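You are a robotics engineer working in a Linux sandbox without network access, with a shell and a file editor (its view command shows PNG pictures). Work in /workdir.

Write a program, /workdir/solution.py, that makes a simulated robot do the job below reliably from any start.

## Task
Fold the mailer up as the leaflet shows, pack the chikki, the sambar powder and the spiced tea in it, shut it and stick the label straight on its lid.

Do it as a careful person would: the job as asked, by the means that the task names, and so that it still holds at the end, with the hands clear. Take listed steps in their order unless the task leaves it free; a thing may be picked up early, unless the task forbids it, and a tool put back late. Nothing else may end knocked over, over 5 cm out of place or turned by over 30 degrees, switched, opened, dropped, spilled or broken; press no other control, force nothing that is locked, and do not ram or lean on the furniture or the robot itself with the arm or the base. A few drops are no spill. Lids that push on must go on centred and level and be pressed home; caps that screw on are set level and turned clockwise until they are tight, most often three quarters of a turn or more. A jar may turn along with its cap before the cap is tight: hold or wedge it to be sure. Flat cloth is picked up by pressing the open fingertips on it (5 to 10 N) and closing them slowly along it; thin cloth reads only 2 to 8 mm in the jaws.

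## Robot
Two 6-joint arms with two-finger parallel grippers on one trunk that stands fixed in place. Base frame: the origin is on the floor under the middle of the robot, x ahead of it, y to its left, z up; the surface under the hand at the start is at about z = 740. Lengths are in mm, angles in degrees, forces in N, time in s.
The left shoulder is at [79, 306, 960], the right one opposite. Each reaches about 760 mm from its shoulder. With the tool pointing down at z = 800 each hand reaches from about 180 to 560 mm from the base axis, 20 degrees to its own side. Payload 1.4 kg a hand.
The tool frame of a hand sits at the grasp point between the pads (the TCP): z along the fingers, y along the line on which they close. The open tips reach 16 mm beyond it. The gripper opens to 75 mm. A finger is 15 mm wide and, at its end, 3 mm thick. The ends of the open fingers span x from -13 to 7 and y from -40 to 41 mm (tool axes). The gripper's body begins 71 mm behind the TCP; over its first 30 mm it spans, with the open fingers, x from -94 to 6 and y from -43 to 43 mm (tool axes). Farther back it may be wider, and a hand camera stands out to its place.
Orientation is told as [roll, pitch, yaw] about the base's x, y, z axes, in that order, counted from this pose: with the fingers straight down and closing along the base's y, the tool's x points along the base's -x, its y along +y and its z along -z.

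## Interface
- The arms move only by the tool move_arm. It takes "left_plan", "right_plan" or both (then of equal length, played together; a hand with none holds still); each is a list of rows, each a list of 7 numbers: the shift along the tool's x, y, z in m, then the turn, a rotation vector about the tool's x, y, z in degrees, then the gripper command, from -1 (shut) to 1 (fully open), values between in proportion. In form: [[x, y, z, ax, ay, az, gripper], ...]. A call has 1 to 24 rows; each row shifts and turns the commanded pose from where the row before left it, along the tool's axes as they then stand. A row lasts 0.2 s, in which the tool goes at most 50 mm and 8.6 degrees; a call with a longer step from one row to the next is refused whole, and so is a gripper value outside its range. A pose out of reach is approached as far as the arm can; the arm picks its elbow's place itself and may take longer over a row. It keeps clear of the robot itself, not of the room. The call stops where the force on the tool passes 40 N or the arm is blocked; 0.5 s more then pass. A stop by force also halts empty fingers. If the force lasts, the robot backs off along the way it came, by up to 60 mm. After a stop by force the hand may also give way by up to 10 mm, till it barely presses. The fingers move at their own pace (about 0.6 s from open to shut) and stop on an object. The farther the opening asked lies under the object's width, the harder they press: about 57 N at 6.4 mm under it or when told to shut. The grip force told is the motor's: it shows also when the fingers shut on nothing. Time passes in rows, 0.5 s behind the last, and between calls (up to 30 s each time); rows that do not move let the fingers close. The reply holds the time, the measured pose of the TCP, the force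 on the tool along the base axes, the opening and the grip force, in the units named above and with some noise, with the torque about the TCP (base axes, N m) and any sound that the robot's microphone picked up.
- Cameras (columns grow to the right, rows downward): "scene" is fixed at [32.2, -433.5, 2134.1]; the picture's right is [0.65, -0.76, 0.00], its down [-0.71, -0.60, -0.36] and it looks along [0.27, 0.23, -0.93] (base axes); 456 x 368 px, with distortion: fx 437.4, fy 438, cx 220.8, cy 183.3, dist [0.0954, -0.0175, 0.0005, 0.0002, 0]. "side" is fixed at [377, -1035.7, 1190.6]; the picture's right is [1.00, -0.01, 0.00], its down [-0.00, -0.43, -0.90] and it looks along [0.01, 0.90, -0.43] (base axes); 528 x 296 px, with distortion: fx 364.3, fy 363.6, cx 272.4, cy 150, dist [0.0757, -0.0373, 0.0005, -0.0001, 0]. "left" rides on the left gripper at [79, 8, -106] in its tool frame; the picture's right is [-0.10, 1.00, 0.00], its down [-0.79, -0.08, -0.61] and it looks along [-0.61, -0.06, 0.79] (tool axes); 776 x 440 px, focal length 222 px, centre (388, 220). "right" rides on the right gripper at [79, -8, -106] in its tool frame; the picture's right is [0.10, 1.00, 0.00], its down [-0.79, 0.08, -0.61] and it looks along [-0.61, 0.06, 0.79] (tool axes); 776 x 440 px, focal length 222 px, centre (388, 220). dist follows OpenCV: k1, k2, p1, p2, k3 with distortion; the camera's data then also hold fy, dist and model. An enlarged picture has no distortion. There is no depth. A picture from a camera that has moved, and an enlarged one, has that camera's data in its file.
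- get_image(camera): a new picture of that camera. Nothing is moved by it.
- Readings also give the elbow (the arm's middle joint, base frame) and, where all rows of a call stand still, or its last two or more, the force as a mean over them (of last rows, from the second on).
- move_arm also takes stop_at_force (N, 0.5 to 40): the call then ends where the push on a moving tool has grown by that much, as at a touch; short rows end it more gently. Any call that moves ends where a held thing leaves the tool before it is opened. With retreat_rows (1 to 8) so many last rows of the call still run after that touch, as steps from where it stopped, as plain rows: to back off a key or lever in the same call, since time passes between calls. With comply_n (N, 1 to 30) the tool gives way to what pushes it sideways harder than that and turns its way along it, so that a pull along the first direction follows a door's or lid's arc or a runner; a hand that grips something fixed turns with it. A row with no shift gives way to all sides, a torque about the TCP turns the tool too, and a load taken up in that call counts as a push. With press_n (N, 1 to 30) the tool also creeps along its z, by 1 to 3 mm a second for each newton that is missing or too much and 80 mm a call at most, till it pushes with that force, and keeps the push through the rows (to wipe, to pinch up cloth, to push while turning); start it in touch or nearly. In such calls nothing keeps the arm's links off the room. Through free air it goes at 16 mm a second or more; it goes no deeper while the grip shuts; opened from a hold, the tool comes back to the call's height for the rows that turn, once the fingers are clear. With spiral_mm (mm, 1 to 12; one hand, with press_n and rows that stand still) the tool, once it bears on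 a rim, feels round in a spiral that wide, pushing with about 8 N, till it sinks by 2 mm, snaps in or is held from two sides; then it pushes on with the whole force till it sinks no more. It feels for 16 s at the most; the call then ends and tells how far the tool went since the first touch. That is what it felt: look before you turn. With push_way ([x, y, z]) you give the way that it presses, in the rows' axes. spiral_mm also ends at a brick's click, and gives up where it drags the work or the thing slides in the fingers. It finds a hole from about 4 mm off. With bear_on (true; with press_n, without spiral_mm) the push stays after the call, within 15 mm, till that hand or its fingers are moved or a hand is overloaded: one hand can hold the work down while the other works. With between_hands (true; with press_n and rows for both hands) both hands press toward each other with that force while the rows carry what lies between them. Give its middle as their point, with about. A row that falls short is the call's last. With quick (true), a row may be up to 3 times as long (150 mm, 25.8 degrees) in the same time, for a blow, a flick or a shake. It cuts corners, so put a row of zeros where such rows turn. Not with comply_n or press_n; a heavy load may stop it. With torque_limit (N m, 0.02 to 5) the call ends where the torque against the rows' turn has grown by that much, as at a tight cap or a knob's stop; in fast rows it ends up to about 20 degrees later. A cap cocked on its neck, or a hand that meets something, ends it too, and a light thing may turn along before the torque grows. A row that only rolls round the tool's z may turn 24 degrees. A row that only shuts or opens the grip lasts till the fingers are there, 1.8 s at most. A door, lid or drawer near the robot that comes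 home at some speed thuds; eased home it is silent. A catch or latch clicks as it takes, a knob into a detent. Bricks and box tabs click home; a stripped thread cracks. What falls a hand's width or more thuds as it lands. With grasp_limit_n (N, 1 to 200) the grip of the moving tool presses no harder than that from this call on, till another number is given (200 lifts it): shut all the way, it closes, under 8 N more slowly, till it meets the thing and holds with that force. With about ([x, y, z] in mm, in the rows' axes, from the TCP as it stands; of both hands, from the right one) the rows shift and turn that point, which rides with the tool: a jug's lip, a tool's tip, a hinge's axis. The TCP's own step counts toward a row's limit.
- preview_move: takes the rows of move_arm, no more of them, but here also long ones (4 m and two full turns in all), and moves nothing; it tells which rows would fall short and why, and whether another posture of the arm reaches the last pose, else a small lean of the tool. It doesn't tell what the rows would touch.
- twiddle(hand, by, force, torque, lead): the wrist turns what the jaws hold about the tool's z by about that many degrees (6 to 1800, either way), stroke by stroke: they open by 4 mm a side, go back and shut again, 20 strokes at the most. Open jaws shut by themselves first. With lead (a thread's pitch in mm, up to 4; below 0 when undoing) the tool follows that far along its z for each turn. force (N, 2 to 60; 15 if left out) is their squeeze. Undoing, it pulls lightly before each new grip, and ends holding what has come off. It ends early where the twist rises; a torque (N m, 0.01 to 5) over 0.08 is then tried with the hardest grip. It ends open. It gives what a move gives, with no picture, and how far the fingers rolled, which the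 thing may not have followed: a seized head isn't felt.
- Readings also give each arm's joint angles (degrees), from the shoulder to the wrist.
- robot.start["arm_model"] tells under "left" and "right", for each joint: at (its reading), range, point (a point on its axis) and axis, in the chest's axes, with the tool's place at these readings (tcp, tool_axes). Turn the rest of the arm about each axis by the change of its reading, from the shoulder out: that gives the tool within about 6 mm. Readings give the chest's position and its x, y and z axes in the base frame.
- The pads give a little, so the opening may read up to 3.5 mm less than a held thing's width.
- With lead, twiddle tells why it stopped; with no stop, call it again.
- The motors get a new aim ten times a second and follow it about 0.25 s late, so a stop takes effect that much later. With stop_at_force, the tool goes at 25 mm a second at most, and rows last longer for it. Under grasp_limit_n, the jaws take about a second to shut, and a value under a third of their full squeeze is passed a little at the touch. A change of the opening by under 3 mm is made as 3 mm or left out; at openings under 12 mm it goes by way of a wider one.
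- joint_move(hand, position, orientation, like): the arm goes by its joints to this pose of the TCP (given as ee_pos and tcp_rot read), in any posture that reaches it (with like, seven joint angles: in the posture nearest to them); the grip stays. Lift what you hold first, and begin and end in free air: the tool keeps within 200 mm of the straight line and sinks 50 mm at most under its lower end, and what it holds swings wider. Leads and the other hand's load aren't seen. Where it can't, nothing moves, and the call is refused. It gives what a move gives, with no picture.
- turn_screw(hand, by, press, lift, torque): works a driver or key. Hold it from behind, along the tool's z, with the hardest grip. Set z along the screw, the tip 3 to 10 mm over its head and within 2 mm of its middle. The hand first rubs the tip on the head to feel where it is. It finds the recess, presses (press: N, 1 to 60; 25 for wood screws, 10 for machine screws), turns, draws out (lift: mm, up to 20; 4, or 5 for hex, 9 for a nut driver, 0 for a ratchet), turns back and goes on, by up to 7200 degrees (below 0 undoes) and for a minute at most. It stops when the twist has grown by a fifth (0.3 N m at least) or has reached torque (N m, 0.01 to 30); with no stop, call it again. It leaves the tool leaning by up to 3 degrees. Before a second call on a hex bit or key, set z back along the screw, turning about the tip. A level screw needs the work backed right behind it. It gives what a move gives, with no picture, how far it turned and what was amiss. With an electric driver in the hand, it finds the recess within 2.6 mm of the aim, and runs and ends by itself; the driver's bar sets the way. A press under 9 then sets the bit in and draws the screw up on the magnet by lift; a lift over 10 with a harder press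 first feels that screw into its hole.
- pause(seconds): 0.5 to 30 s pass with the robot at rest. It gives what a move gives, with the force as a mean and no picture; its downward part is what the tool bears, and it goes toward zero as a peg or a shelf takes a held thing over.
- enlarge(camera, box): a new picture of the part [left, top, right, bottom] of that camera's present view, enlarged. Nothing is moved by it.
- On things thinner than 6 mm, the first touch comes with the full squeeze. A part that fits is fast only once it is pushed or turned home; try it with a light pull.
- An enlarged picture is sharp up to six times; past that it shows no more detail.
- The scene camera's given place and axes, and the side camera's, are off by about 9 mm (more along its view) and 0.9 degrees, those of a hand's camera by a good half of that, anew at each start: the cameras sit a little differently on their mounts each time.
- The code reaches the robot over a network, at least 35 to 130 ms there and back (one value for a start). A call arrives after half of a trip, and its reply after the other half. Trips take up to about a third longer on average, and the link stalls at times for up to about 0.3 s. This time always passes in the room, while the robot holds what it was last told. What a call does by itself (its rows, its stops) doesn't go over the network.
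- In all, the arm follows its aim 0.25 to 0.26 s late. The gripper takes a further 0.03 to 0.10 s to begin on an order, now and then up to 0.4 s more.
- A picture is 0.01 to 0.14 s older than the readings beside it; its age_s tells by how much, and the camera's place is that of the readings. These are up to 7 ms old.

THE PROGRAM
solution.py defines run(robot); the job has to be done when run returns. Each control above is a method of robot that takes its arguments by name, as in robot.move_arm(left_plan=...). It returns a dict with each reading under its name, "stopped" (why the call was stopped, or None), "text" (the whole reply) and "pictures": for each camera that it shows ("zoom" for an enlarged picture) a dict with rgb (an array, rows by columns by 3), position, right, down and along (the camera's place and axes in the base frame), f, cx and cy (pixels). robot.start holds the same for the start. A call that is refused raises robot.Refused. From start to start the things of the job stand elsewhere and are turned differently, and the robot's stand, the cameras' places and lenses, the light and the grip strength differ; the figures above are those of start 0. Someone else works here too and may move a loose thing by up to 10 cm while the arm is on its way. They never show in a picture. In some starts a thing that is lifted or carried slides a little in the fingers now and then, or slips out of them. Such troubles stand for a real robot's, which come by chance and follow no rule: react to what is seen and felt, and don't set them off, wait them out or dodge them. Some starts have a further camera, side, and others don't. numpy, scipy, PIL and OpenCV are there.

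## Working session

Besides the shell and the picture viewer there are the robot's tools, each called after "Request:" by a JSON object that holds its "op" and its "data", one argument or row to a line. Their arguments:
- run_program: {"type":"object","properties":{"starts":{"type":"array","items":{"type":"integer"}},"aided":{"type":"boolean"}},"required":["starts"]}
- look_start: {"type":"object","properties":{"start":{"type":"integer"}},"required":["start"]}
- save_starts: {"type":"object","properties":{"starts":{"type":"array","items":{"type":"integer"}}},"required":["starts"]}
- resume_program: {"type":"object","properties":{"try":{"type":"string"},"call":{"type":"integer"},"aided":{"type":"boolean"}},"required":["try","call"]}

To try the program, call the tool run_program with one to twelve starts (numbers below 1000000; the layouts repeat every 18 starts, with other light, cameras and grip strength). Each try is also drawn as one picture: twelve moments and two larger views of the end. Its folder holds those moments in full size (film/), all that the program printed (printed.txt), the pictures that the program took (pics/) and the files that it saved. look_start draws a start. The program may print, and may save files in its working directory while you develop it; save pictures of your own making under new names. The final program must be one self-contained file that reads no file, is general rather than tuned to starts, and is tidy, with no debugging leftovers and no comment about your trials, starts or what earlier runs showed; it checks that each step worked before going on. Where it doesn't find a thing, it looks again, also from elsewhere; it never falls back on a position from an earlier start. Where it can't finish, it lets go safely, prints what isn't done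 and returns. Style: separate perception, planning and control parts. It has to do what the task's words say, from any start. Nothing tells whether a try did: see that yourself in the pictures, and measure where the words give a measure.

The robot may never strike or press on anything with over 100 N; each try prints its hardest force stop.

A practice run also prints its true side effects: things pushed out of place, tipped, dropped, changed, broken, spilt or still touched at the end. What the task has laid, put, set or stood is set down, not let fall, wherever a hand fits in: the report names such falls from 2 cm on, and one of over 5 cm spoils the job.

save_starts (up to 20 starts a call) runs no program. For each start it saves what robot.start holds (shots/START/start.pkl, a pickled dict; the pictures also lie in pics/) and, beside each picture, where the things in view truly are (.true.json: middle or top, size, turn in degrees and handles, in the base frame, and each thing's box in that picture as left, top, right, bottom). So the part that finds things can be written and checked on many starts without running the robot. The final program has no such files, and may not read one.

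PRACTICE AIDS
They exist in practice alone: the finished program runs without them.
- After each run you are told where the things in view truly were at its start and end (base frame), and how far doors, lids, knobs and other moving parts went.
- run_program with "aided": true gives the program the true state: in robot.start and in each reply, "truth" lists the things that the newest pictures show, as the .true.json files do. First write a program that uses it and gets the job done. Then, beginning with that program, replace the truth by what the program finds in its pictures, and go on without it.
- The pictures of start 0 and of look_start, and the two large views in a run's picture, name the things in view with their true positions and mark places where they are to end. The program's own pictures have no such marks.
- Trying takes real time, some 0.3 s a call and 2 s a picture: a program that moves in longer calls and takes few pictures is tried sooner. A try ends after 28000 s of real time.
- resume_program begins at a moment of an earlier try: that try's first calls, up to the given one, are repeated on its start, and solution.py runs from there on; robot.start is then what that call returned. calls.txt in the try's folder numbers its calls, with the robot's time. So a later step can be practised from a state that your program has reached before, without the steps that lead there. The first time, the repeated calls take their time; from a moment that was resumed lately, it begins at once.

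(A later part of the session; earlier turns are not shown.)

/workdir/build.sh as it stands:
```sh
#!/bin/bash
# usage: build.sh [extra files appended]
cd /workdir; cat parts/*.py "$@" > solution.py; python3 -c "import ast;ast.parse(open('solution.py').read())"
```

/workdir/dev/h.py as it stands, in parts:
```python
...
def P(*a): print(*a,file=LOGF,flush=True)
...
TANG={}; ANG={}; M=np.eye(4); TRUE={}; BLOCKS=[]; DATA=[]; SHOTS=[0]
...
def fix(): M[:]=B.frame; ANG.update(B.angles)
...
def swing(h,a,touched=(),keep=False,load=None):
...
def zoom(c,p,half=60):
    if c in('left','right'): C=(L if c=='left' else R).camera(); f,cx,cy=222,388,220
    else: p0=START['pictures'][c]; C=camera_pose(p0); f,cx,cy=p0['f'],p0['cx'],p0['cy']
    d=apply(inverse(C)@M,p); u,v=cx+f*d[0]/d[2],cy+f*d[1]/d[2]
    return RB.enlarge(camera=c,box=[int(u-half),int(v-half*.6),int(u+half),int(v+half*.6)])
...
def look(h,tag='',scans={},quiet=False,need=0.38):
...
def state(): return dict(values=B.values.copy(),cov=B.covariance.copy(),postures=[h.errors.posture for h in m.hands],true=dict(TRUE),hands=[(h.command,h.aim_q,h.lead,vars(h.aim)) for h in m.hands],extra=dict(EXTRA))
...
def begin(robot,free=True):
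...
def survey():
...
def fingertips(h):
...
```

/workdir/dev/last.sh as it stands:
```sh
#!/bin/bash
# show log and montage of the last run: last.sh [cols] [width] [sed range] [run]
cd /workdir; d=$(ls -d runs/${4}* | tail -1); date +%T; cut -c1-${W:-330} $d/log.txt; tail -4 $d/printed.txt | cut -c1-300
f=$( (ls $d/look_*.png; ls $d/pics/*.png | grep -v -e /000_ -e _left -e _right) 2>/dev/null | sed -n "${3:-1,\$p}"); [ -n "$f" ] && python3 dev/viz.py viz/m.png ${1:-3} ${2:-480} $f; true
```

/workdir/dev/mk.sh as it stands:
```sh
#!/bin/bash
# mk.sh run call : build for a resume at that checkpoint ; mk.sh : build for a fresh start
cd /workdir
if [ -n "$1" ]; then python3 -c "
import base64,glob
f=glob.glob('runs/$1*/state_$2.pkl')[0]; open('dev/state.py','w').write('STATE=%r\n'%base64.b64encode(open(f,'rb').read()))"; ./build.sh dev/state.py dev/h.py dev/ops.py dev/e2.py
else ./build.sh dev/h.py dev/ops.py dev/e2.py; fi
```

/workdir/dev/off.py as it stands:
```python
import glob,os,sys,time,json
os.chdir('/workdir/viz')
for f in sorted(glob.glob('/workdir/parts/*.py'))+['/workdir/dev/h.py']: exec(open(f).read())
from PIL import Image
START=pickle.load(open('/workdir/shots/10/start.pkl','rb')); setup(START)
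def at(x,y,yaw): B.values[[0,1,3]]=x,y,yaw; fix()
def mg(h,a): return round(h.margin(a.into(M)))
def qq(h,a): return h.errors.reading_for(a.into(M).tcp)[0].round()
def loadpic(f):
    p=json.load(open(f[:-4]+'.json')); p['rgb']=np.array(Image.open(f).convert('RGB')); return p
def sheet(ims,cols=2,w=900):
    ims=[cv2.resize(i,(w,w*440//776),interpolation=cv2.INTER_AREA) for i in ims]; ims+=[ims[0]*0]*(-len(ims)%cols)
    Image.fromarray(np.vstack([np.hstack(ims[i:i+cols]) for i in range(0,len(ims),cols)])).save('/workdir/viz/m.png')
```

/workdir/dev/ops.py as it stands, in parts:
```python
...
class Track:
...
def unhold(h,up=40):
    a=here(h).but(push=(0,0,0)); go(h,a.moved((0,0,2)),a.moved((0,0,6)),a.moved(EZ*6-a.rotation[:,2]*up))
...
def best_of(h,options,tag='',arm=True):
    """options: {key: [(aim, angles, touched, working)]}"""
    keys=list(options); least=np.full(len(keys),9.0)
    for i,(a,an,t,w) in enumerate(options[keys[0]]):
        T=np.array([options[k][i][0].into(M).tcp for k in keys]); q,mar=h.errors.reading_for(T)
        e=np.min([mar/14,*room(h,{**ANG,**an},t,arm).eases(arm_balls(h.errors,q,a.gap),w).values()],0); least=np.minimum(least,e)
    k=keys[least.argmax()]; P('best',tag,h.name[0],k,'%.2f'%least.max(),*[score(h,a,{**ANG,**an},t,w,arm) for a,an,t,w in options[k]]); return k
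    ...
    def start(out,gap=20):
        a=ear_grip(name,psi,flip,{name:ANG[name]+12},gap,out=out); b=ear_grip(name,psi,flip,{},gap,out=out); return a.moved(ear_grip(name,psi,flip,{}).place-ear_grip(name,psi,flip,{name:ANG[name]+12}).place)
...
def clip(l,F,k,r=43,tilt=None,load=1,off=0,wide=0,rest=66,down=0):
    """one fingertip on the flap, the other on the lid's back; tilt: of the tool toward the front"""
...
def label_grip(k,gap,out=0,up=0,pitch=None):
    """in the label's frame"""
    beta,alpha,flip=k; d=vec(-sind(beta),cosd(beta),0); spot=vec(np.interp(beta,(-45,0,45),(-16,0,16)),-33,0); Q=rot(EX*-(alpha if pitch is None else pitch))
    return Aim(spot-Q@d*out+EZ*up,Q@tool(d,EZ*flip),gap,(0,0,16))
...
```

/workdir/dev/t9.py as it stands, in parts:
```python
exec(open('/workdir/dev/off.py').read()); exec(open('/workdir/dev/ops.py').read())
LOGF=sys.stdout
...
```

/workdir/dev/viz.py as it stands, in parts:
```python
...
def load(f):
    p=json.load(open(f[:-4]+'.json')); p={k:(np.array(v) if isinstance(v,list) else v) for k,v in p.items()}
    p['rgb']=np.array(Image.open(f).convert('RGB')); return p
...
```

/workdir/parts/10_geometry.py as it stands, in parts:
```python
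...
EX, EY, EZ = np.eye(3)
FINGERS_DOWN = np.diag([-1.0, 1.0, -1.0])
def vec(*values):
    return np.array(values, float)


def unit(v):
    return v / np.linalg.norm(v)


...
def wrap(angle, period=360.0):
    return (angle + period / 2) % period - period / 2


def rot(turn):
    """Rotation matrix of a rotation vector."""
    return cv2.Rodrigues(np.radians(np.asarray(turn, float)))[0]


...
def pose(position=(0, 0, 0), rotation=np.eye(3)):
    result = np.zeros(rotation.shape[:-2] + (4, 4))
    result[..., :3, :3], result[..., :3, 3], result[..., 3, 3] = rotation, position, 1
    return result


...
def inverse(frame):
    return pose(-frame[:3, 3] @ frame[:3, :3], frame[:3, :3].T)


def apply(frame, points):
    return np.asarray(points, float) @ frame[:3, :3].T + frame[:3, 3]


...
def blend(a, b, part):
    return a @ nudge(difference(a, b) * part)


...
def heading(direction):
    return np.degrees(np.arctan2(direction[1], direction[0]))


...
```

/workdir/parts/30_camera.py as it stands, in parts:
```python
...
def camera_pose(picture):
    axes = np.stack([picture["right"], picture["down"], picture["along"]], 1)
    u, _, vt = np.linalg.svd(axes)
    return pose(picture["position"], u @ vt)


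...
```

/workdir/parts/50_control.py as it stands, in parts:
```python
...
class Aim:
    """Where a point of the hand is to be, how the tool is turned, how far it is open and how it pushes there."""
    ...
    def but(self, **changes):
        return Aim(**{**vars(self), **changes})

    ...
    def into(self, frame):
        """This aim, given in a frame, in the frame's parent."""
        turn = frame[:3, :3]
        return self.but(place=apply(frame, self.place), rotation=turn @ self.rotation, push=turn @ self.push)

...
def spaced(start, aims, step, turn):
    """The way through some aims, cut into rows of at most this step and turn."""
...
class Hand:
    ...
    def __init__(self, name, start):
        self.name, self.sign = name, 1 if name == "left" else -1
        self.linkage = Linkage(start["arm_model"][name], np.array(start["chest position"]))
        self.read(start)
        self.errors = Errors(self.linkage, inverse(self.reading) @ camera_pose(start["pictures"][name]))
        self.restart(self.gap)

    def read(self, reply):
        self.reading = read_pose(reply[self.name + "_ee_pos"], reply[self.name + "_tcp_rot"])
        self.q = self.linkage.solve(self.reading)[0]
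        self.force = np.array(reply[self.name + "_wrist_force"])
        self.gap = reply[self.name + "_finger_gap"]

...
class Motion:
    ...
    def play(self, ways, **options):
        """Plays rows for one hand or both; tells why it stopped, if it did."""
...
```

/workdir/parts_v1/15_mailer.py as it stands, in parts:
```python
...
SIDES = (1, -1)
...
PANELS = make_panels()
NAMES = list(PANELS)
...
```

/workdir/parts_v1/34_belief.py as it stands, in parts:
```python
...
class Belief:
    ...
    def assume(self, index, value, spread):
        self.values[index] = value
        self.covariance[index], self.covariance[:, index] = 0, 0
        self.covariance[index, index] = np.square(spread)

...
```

Request:
{"op": "resume_program", "data": {
  "try": "079_start10",
  "call": 505,
  "aided": true
}}

```text
start 10: the program ran to its end; ended at 892 s after 29 calls; force stops 0; side effects: none; picture: runs/080_start10/film.png
truly, at the start (base frame, mm): mailer middle [391.0, -20.0, 741.0], turned -73.0 degrees; chikki middle [373.0, -516.0, 749.0], turned -139.0 degrees; mailer inside top [395.0, -19.0, 743.0], turned -73.0 degrees; sambar powder middle [370.0, 331.0, 751.0], turned 179.0 degrees; spiced tea middle [294.0, -304.0, 751.0], turned -154.0 degrees; label middle [545.0, -311.0, 815.0], turned -74.0 degrees; mailer right front ear middle [341.0, -162.0, 741.0], turned to -0.0 degrees (shut 90.0, open 0.0); mailer right wall top middle [439.0, -178.0, 741.0], turned to 0.0 degrees (shut 90.0, open 0.0); mailer right inner wall middle [449.0, -210.0, 741.0], turned to 0.0 degrees (shut 90.0, open 0.0); mailer right outer wall middle [429.0, -144.0, 741.0], turned to -0.0 degrees (shut 90.0, open 0.0); mailer left inner wall middle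 [333.0, 170.0, 741.0], turned to 0.0 degrees (shut 90.0, open 0.0); mailer front wall middle [304.0, -46.0, 741.0], turned to 0.0 degrees (shut 90.0, open 0.0); mailer left wall top middle [343.0, 138.0, 741.0], turned to 0.0 degrees (shut 90.0, open 0.0); mailer right back ear middle [511.0, -110.0, 741.0], turned to 0.0 degrees (shut 90.0, open 0.0); label feeder middle [581.0, -300.0, 777.0], turned -74.0 degrees; mailer left outer wall middle [353.0, 104.0, 741.0], turned to -0.0 degrees (shut 90.0, open 0.0)
truly, at the end (base frame, mm): label middle [342.0, 11.0, 804.0], turned -93.0 degrees; mailer lid middle [345.0, 22.0, 802.0], turned to 91.1 degrees (shut 90.0, open 0.0); mailer back wall middle [403.0, 19.0, 773.0], turned to 91.2 degrees (shut 90.0, open 0.0); mailer right wall top middle [341.0, -73.0, 805.0], turned to 80.5 degrees (shut 90.0, open 0.0); mailer left wall top middle [349.0, 117.0, 805.0], turned to 81.7 degrees (shut 90.0, open 0.0); mailer right inner wall middle [341.0, -69.0, 775.0], turned to 98.8 degrees (shut 90.0, open 0.0); mailer tuck flap middle [288.0, 24.0, 772.0], turned to 88.5 degrees (shut 90.0, open 0.0); mailer left lid wing middle [349.0, 108.0, 779.0], turned to 92.0 degrees (shut 90.0, open 0.0); mailer front wall middle [285.0, 25.0, 773.0], turned to 89.2 degrees (shut 90.0, open 0.0); mailer right outer wall middle [340.0, -76.0, 773.0], turned to 89.6 degrees (shut 90.0, open 0.0); mailer left inner wall middle [349.0, 113.0, 774.0], turned to 97.6 degrees (shut 90.0, open 0.0); mailer left outer wall middle [349.0, 120.0, 773.0], turned to 89.6 degrees (shut 90.0, open 0.0); mailer left front ear middle [316.0, 118.0, 772.0], turned to 89.5 degrees (shut 90.0, open 0.0); label feeder middle [581.0, -300.0, 777.0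], turned -74.0 degrees; mailer leaflet middle [809.0, -28.0, 873.0], turned -91.0 degrees
truly, parts that move: mailer right front ear turns from 90 (shut) to 0 (open) degrees: -0 at the start, -0 to -0 on the way, -0 at the end; mailer right wall top turns from 90 (shut) to 0 (open) degrees: 0 at the start, 0 to 80.5 on the way, 80.5 at the end; mailer right inner wall turns from 90 (shut) to 0 (open) degrees: 0 at the start, 0 to 98.8 on the way, 98.8 at the end; mailer right outer wall turns from 90 (shut) to 0 (open) degrees: -0 at the start, -0 to 89.6 on the way, 89.6 at the end; mailer left inner wall turns from 90 (shut) to 0 (open) degrees: 0 at the start, 0 to 97.6 on the way, 97.6 at the end; mailer front wall turns from 90 (shut) to 0 (open) degrees: 0 at the start, 0 to 89.2 on the way, 89.2 at the end; mailer left wall top turns from 90 (shut) to 0 (open) degrees: 0 at the start, 0 to 81.7 on the way, 81.7 at the end; mailer right back ear turns from 90 (shut) to 0 (open) degrees: 0 at the start, 0 to 0 on the way, 0 at the end
```

```bash
cd /workdir; W=200 dev/last.sh; d=$(ls -d runs/* | tail -1); python3 dev/viz.py viz/m.png 3 520 $(ls $d/pics/*.png | grep -v /000_)
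```

```text
14:49:08
  arms gap 1
  arms gap 6
#508 over r err [ 1.7 -0.4 -0.7] rot [ 0.9 -0.6 -0.1] off [-1.7 -2.2 -2.3] F [ 1.8 -0.3  0.1] g0.3 T[345, 22, 741] y-93.0 t0 w-=92 lid=91 flap=88 w+=89 back=91
#509 pic left T[345, 22, 741] y-93.0 t0 w-=92 lid=91 flap=88 w+=89 back=91
{'name': 'label', 'centre': [359.0, 8.0, 841.0], 'size': [60.0, 90.0, 0.0], 'yaw': -93.0, 'tilt': 50, 'foot_top_z': [807.0, 875.0]}
  arms gap 6
#510 54 r err [-0.1 -1.1 -0.3] rot [ 0.8 -0.6  0.1] off [-1.7 -1.6 -2.1] F [-0.1 -0.4  0. ] g0.3 T[345, 22, 741] y-93.0 t0 w-=92 lid=91 flap=88 w+=89 back=91
{'name': 'label', 'centre': [359.0, 10.0, 835.0], 'size': [60.0, 90.0, 0.0], 'yaw': -92.0, 'tilt': 41, 'foot_top_z': [806.0, 865.0]}
#512 45 r err [ 0.1  0.1 -0.5] rot [ 0.7 -0.4  0. ] off [-1.7 -1.7 -1.9] F [ 1.4 -1.   1.4] g0.3 T[345, 22, 741] y-93.0 t0 w-=92 lid=91 flap=88 w+=89 back=91
{'name': 'label', 'centre': [354.0, 11.0, 830.0], 'size': [60.0, 90.0, 0.0], 'yaw': -92.0, 'tilt': 32, 'foot_top_z': [806.0, 855.0]}
#514 32 r err [-0.4 -0.9 -2.6] rot [ 0.3 -0.4  0.3] off [-1.6 -1.2 -0.6] F [0.1 0.1 1.7] g0.3 T[345, 22, 741] y-93.0 t0 w-=92 lid=91 flap=88 w+=89 back=91
{'name': 'label', 'centre': [350.0, 10.0, 823.0], 'size': [60.0, 90.0, 0.0], 'yaw': -92.0, 'tilt': 21, 'foot_top_z': [805.0, 841.0]}
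#516 20 r err [-0.4 -0.3 -0.9] rot [ 0.4 -0.5  0.2] off [-1.4 -1.1 -0.1] F [0.3 1.2 0.9] g0.3 T[345, 22, 741] y-93.0 t0 w-=92 lid=91 flap=88 w+=89 back=91
{'name': 'label', 'centre': [347.0, 11.0, 818.0], 'size': [60.0, 90.0, 0.0], 'yaw': -93.0, 'tilt': 5, 'foot_top_z': [805.0, 830.0]}
#518 pic left T[345, 22, 741] y-93.0 t0 w-=92 lid=91 flap=88 w+=89 back=91
#521 press l err [ 1.  -0.5  1. ] rot [-0.3  0.2  0. ] off [1.1 0.6 1.2] F [-1.  -1.3  9.5] g0.0 T[345, 22, 741] y-93.0 t0 w-=92 lid=91 flap=88 w+=89 back=91
#523 12 r err [-0.5  1.2  1.5] rot [ 0.4 -0.1 -0. ] off [-1.4 -1.1 -0.1] F [ 5.4 -0.6  2.8] g0.3 T[345, 22, 741] y-93.0 t0 w-=92 lid=91 flap=88 w+=89 back=91
#524 open r err [-0.3 -0.1 -1.1] rot [ 0.4 -0.3 -0.1] off [-1.4 -1.1 -0.1] F [0.7 0.2 0.2] g12.2 T[345, 22, 741] y-93.0 t0 w-=92 lid=91 flap=88 w+=89 back=91
#526 out r err [-2.5  1.  -0.3] rot [ 0.  -0.  -0.1] off [-1.4 -1.1 -0.1] F [-0.1 -0.  -0.6] g12.2 T[345, 22, 741] y-93.0 t0 w-=92 lid=91 flap=88 w+=89 back=91
#528 out r err [  2.2  11.3 -11.8] rot [-0.   0.  -0.1] off [-1.4 -1.1 -0.1] F [-1.1  0.1 -1.1] g12.2 T[345, 22, 741] y-93.0 t0 w-=92 lid=91 flap=88 w+=89 back=91
{'name': 'label', 'centre': [342.0, 11.0, 806.0], 'size': [60.0, 90.0, 0.0], 'yaw': -93.0, 'tilt': 2, 'foot_top_z': [803.0, 809.0]}
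  route room 14 4 2.72reach
  DESYNC right [-4.5 10.4 -7.9 -0.3  0.2  0.1]
{'name': 'label', 'centre': [342.0, 11.0, 804.0], 'size': [60.0, 90.0, 0.0], 'yaw': -93.0, 'tilt': 2, 'foot_top_z': [802.0, 806.0]}
#534 pic left T[345, 22, 741] y-93.0 t0 w-=92 lid=91 flap=88 w+=89 back=91
== #534  E[347.1  18.7 738.7 -92.7] back=92 lid=90 flap=94 w+=89 w-=93
```

View /workdir/viz/m.png

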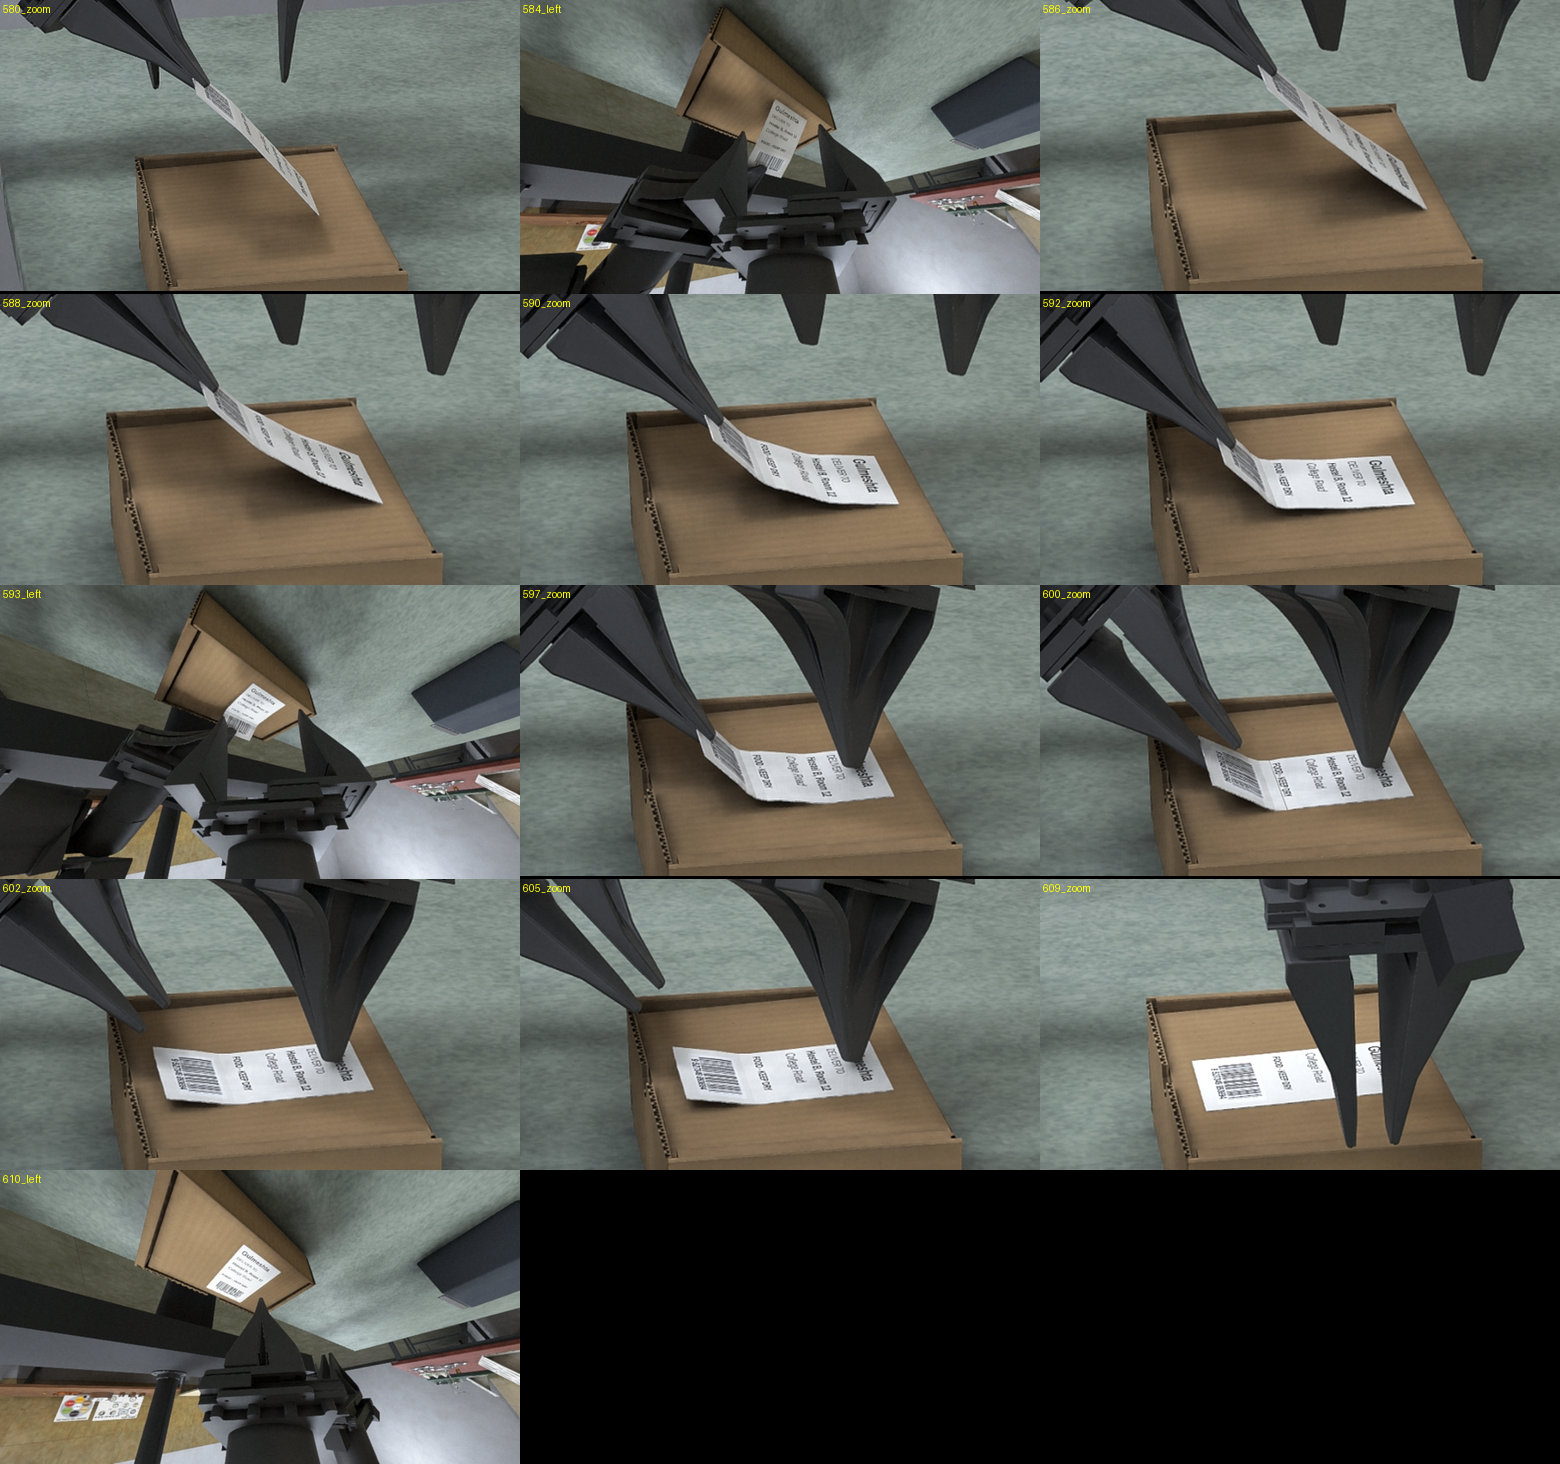

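```bash
cd /workdir; cat > dev/t10.py <<'E'
exec(open('/workdir/dev/off.py').read())
ims=[]
for s in range(18):
    S=pickle.load(open(f'/workdir/shots/{s}/start.pkl','rb')); p=S['pictures']['scene']
    if s==0: print({k:(v if k!='rgb' else v.shape) for k,v in p.items()})
    g=np.mgrid[1000:0:-3.,700:-700:-3.]; pts=np.dstack([g[0],g[1],np.full(g[0].shape,740)])
    c=apply(inverse(camera_pose(p)),pts); K=np.array([[p['f'],0,p['cx']],[0,p.get('fy',p['f']),p['cy']],[0,0,1.]])
    px=cv2.projectPoints(c.reshape(-1,3),np.zeros(3),np.zeros(3),K,np.array(p.get('dist',[0]*5),float))[0].reshape(*c.shape[:2],2)
    im=cv2.remap(p['rgb'],np.float32(px),None,cv2.INTER_LINEAR).copy()
    T={}
    for f in glob.glob(f'/workdir/shots/{s}/pics/*.true.json'):
        d=json.load(open(f)); T.update({t['name']:t for t in (d if isinstance(d,list) else d['things'])})
    to=lambda q:np.int32(np.c_[(700-q[:,1])/3,(1000-q[:,0])/3])
    for n,t in T.items():
        if n in('chikki','sambar powder','spiced tea','label feeder','mailer leaflet'):
            cv2.polylines(im,[to(apply(pose(t['centre'],rot(EZ*t['yaw'])),[np.array(t['size'])*(a/2,b/2,0) for a,b in((1,1),(1,-1),(-1,-1),(-1,1))]))],True,(0,0,255))
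    for pn in PANELS.values(): cv2.polylines(im,[to(apply(pose((360,0,0),rot(EZ*-88)),np.insert(pn.outline,2,0,1)))],True,(255,255,0))
    cv2.putText(im,str(s)+(' side' if 'side' in S['pictures'] else ''),(5,20),0,.7,(255,0,0),2); ims.append(im)
    print(s,S['chest position'],{n:(t['centre'][:2],t['yaw']) for n,t in T.items() if n in('mailer leaflet',)},[n for n in T if not n.startswith('mailer')],T.get('mailer leaflet',{}).get('size'))
Image.fromarray(np.vstack([np.hstack(ims[i:i+4]+[ims[0]*0]*(4-len(ims[i:i+4]))) for i in range(0,18,4)])).save('/workdir/viz/m.png')
E
python3 dev/t10.py
```

```text
{'position': array([  32.2, -433.5, 2134.1]), 'right': array([ 0.6, -0.8,  0. ]), 'down': array([-0.7, -0.6, -0.4]), 'along': array([ 0.3,  0.2, -0.9]), 'f': 437.4, 'cx': 220.8, 'cy': 183.3, 'fy': 438.0, 'dist': array([ 0.1, -0. ,  0. ,  0. ,  0. ]), 'model': 'radial', 'age_s': 0.07, 'rgb': (368, 456, 3)}
0 [-0.1, 0.0, 960.1] {} ['chikki', 'sambar powder', 'spiced tea', 'label', 'label feeder'] None
1 [-0.0, 0.1, 959.9] {} ['chikki', 'sambar powder', 'spiced tea', 'label'] None
2 [0.1, -0.2, 960.0] {} ['chikki', 'sambar powder', 'spiced tea', 'label'] None
3 [0.0, -0.1, 960.0] {} ['chikki', 'sambar powder', 'spiced tea', 'label'] None
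4 [-0.2, -0.0, 959.9] {} ['chikki', 'sambar powder', 'spiced tea', 'label', 'label feeder'] None
5 [0.1, -0.3, 960.0] {} ['chikki', 'sambar powder', 'spiced tea', 'label'] None
6 [-0.1, 0.2, 960.1] {} ['chikki', 'sambar powder', 'spiced tea', 'label', 'label feeder'] None
7 [0.2, -0.1, 960.0] {} ['chikki', 'sambar powder', 'spiced tea', 'label'] None
8 [-0.0, 0.0, 960.0] {} ['chikki', 'sambar powder', 'spiced tea', 'label'] None
9 [-0.1, 0.1, 960.1] {} ['chikki', 'sambar powder', 'spiced tea', 'label'] None
10 [-0.1, -0.0, 960.0] {} ['chikki', 'sambar powder', 'spiced tea', 'label', 'label feeder'] None
11 [0.1, -0.0, 960.2] {} ['chikki', 'sambar powder', 'spiced tea', 'label', 'label feeder'] None
12 [0.1, 0.0, 959.8] {} ['chikki', 'sambar powder', 'spiced tea', 'label'] None
13 [-0.1, 0.0, 960.0] {} ['chikki', 'sambar powder', 'spiced tea', 'label'] None
14 [-0.0, -0.0, 960.0] {} ['chikki', 'sambar powder', 'spiced tea', 'label', 'label feeder'] None
15 [-0.1, -0.0, 960.0] {} ['chikki', 'sambar powder', 'spiced tea', 'label'] None
16 [0.1, 0.0, 960.1] {} ['chikki', 'sambar powder', 'spiced tea', 'label', 'label feeder'] None
17 [-0.1, -0.1, 960.0] {} ['chikki', 'sambar powder', 'spiced tea', 'label'] None
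```

View /workdir/viz/m.png

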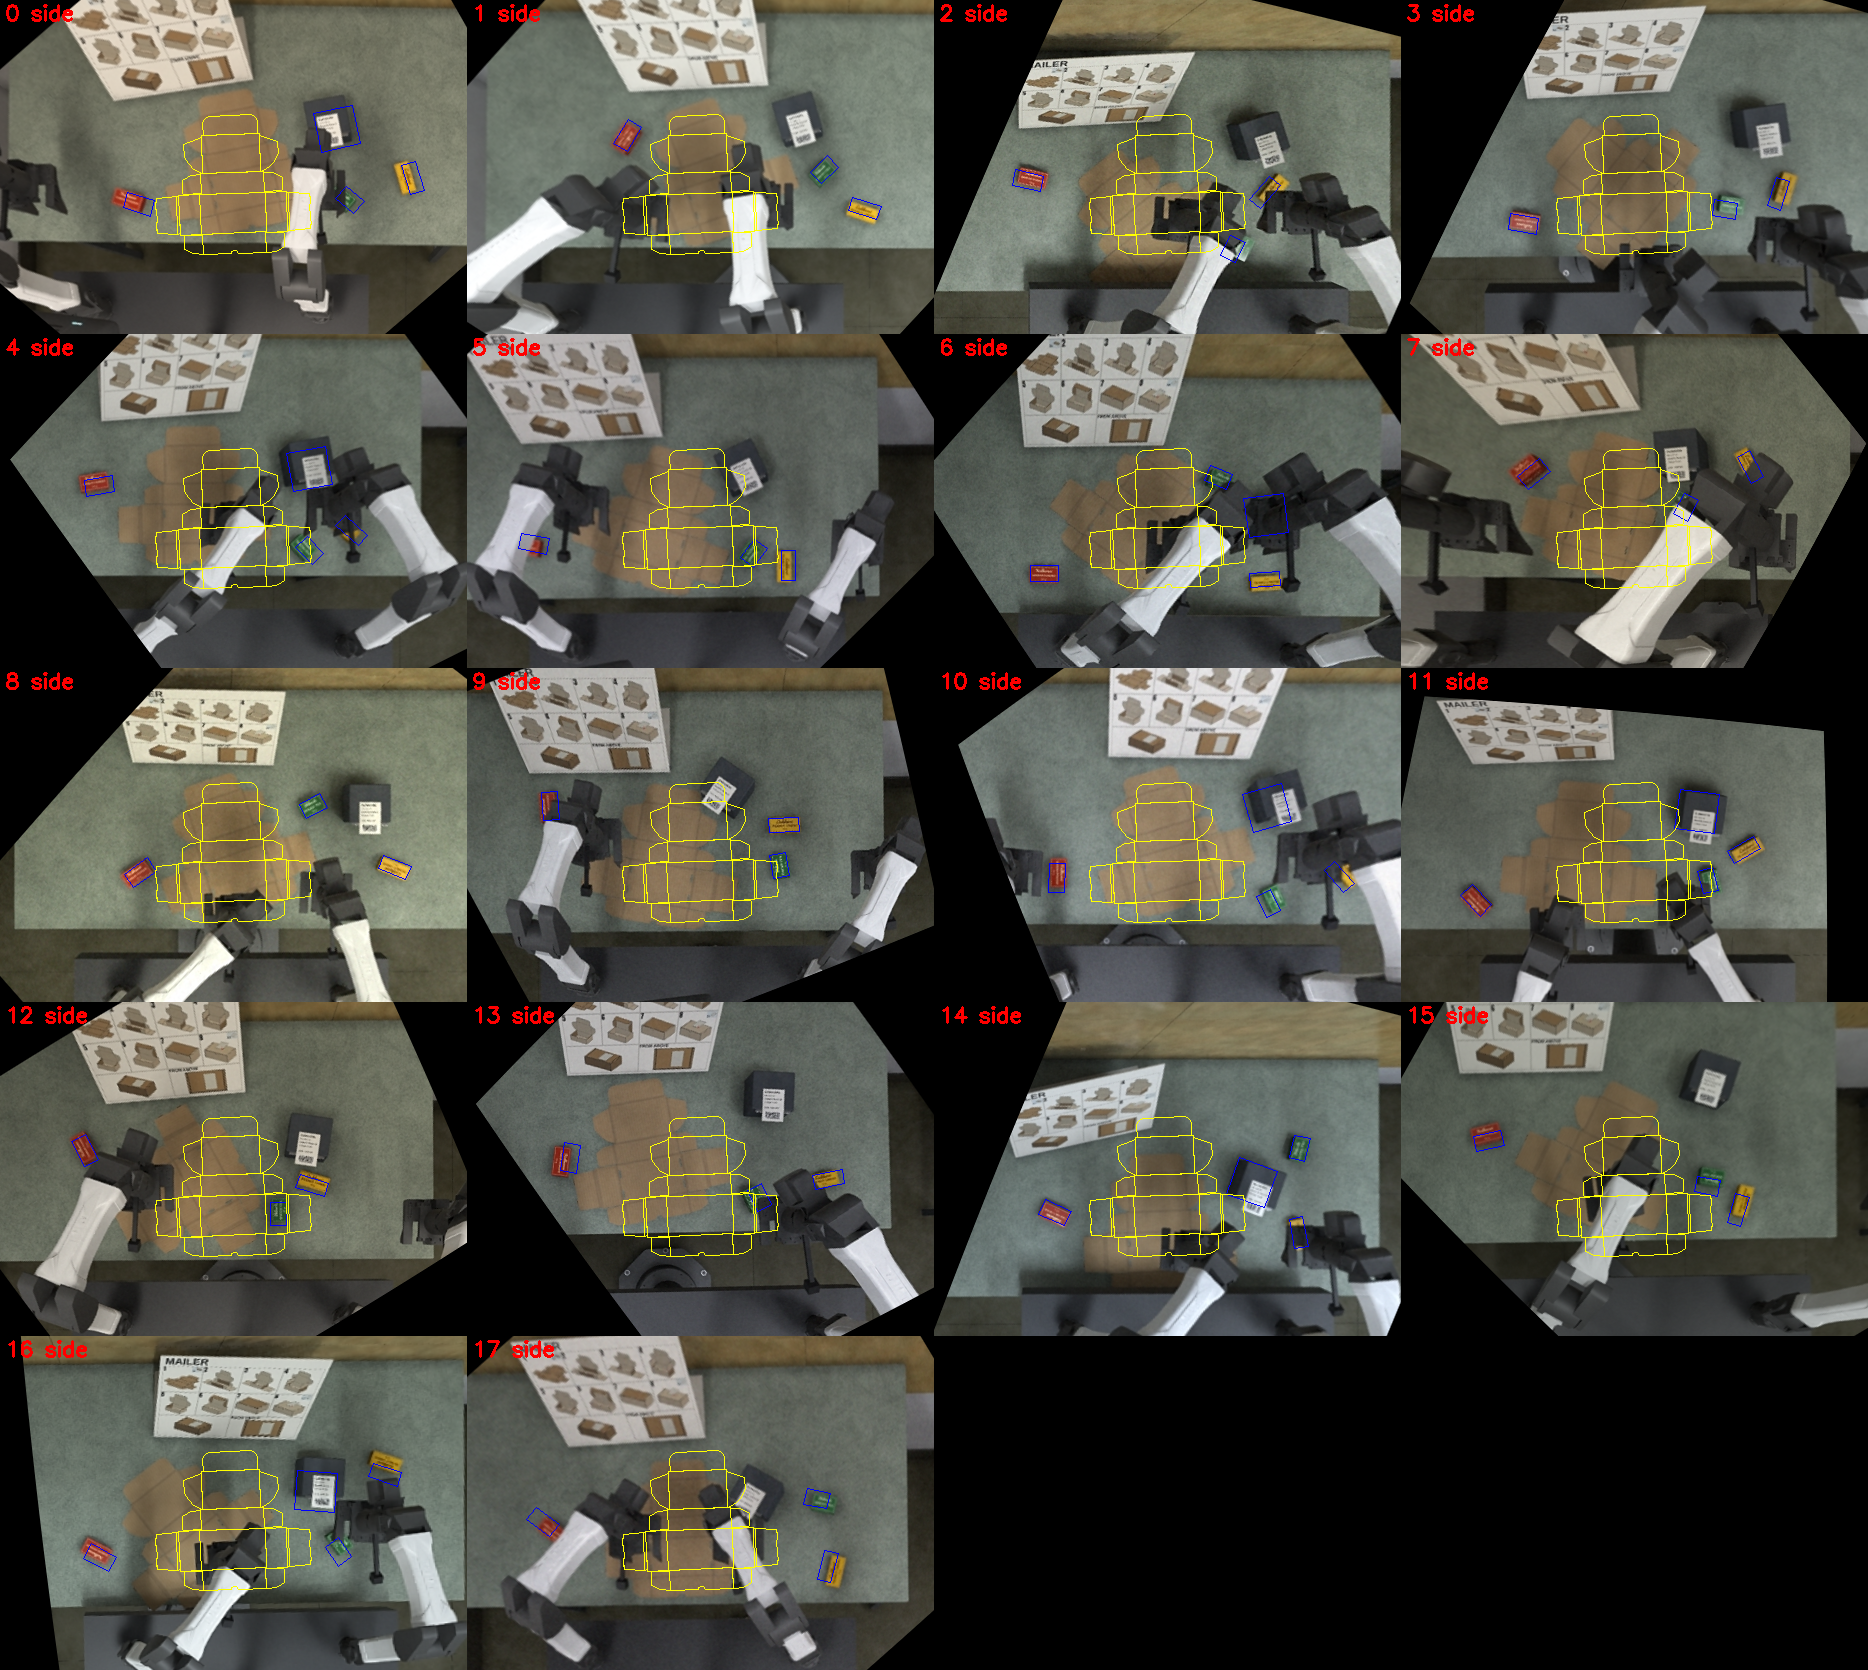

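```bash
cd /workdir; cat > dev/e2.py <<'E'
def snap(h,tag):
    p=RB.get_image(camera=h.name)['pictures'][h.name]
    DATA.append(dict(n=RB.n,tag=tag,cam=h.name,pic=p,reply={k:v for k,v in m.reply.items() if k!='pictures'},truth=dict(TRUE),ang=dict(TANG),state=state(),command=h.command))
def main(robot):
    import time; t0=time.time()
    begin(robot); survey()
    m.play({h:spaced(h.aim,[Aim((360,h.sign*300,1000),rot(EY*-18)@FINGERS_DOWN,75)],40,6) for h in m.hands})
    for h in m.hands: snap(h,'far')
    for h in m.hands:
        foot=h.linkage.foot*(1,1,0); c=M[:3,3]*(1,1,0); d=min(np.linalg.norm(c-foot),420); p=foot+unit(c-foot)*d+EZ*M[2,3]; Z=rot(EZ*(heading(c-foot)+h.sign*45))
        for i,(z,r) in enumerate(((55,np.eye(3)),(80,rot(EX*-h.sign*25)@rot(EZ*-h.sign*90)),(80,rot(EY*-25)@rot(EX*h.sign*15)@rot(EZ*-h.sign*30)))):
            swing(h,Aim(p+EZ*z,Z@r@FINGERS_DOWN,75).into(inverse(M)),keep=True); look(h,need=0.2)
            if i==0: fingertips(h)
        swing(h,Aim((300,h.sign*380,950),FINGERS_DOWN,75).into(inverse(M)),keep=True)
    for h,n in ((L,'sambar powder'),(R,'chikki'),(R,'spiced tea')):
        t=TRUE[n]; C=inverse(M)@pose((*t['centre'][:2],M[2,3]),rot(EZ*t['yaw']))
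        g=lambda k,u:Aim((0,0,7+u),rot(EY*k[0])@rot(EZ*k[1])@FINGERS_DOWN,75).into(C)
        k=best_of(h,{k:[(g(k,60),{},[],30)] for k in itertools.product((0,-10,10,-20,20,-30,30),(0,180))},n,False)
        swing(h,g(k,60),keep=True); snap(h,n)
    t=TRUE['label']; C=inverse(M)@pose(t['centre'],rot(EZ*t['yaw']))
    k=best_of(R,{k:[(label_grip(k,40,35,10).into(C),{},[],25)] for k in itertools.product(range(-60,76,15),(25,35,45),SIDES)},'label',False)
    swing(R,label_grip(k,40,35,10).into(C),keep=True); snap(R,'label'); swing(R,Aim((300,-380,950),FINGERS_DOWN,75).into(inverse(M)),keep=True)
    h=L if M[1,3]>0 else R; N=8; G=pose((0,0,0),rot(EZ*(12 if M[1,0]<-0.99 else np.clip(wrap(-90-B.values[3]),-15,15)))); G[:3,3]=M[:3,:3].T@vec(0,25,0)
    g=lambda k,t,u=0:Aim((0,0,3+u),rot(EZ*k[0])@rot(EY*k[1])@FINGERS_DOWN,75,(6 if k[1]<0 else -5 if k[1]>0 else 0,0,16)).into(blend(np.eye(4),G,t))
    k=best_of(h,{k:[(g(k,t),{},['table']+NAMES,30) for t in (0,1)] for k in itertools.product(range(0,360,15),(0,-15,15))},'drag',False)
    swing(h,g(k,0,40),keep=True); look(h); T=Track(h); T(g(k,0,10)); T(g(k,0),g(k,0).but(push=(0,0,-N)),step=4,gain=0,tag='down'); d=unit(G[:3,3])
    for a in (0,.5): T(*[g(k,t).but(push=-EZ*N+0.4*N*d) for t in np.linspace(a,a+.5,5)[1:]],gain=vec(.5,.5,0),tag=a,step=10)
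    T(g(k,1).but(push=-EZ*N),gain=0,tag='end'); unhold(h); goal=M@G; P('goal',goal[:3,3],heading(goal[:,0])); B.assume([0,1,3],[*goal[:2,3],heading(goal[:,0])],[10,10,4]); fix(); look(h,need=0.2); P('real s',time.time()-t0)
E
dev/mk.sh
```

```text
(no output)
```

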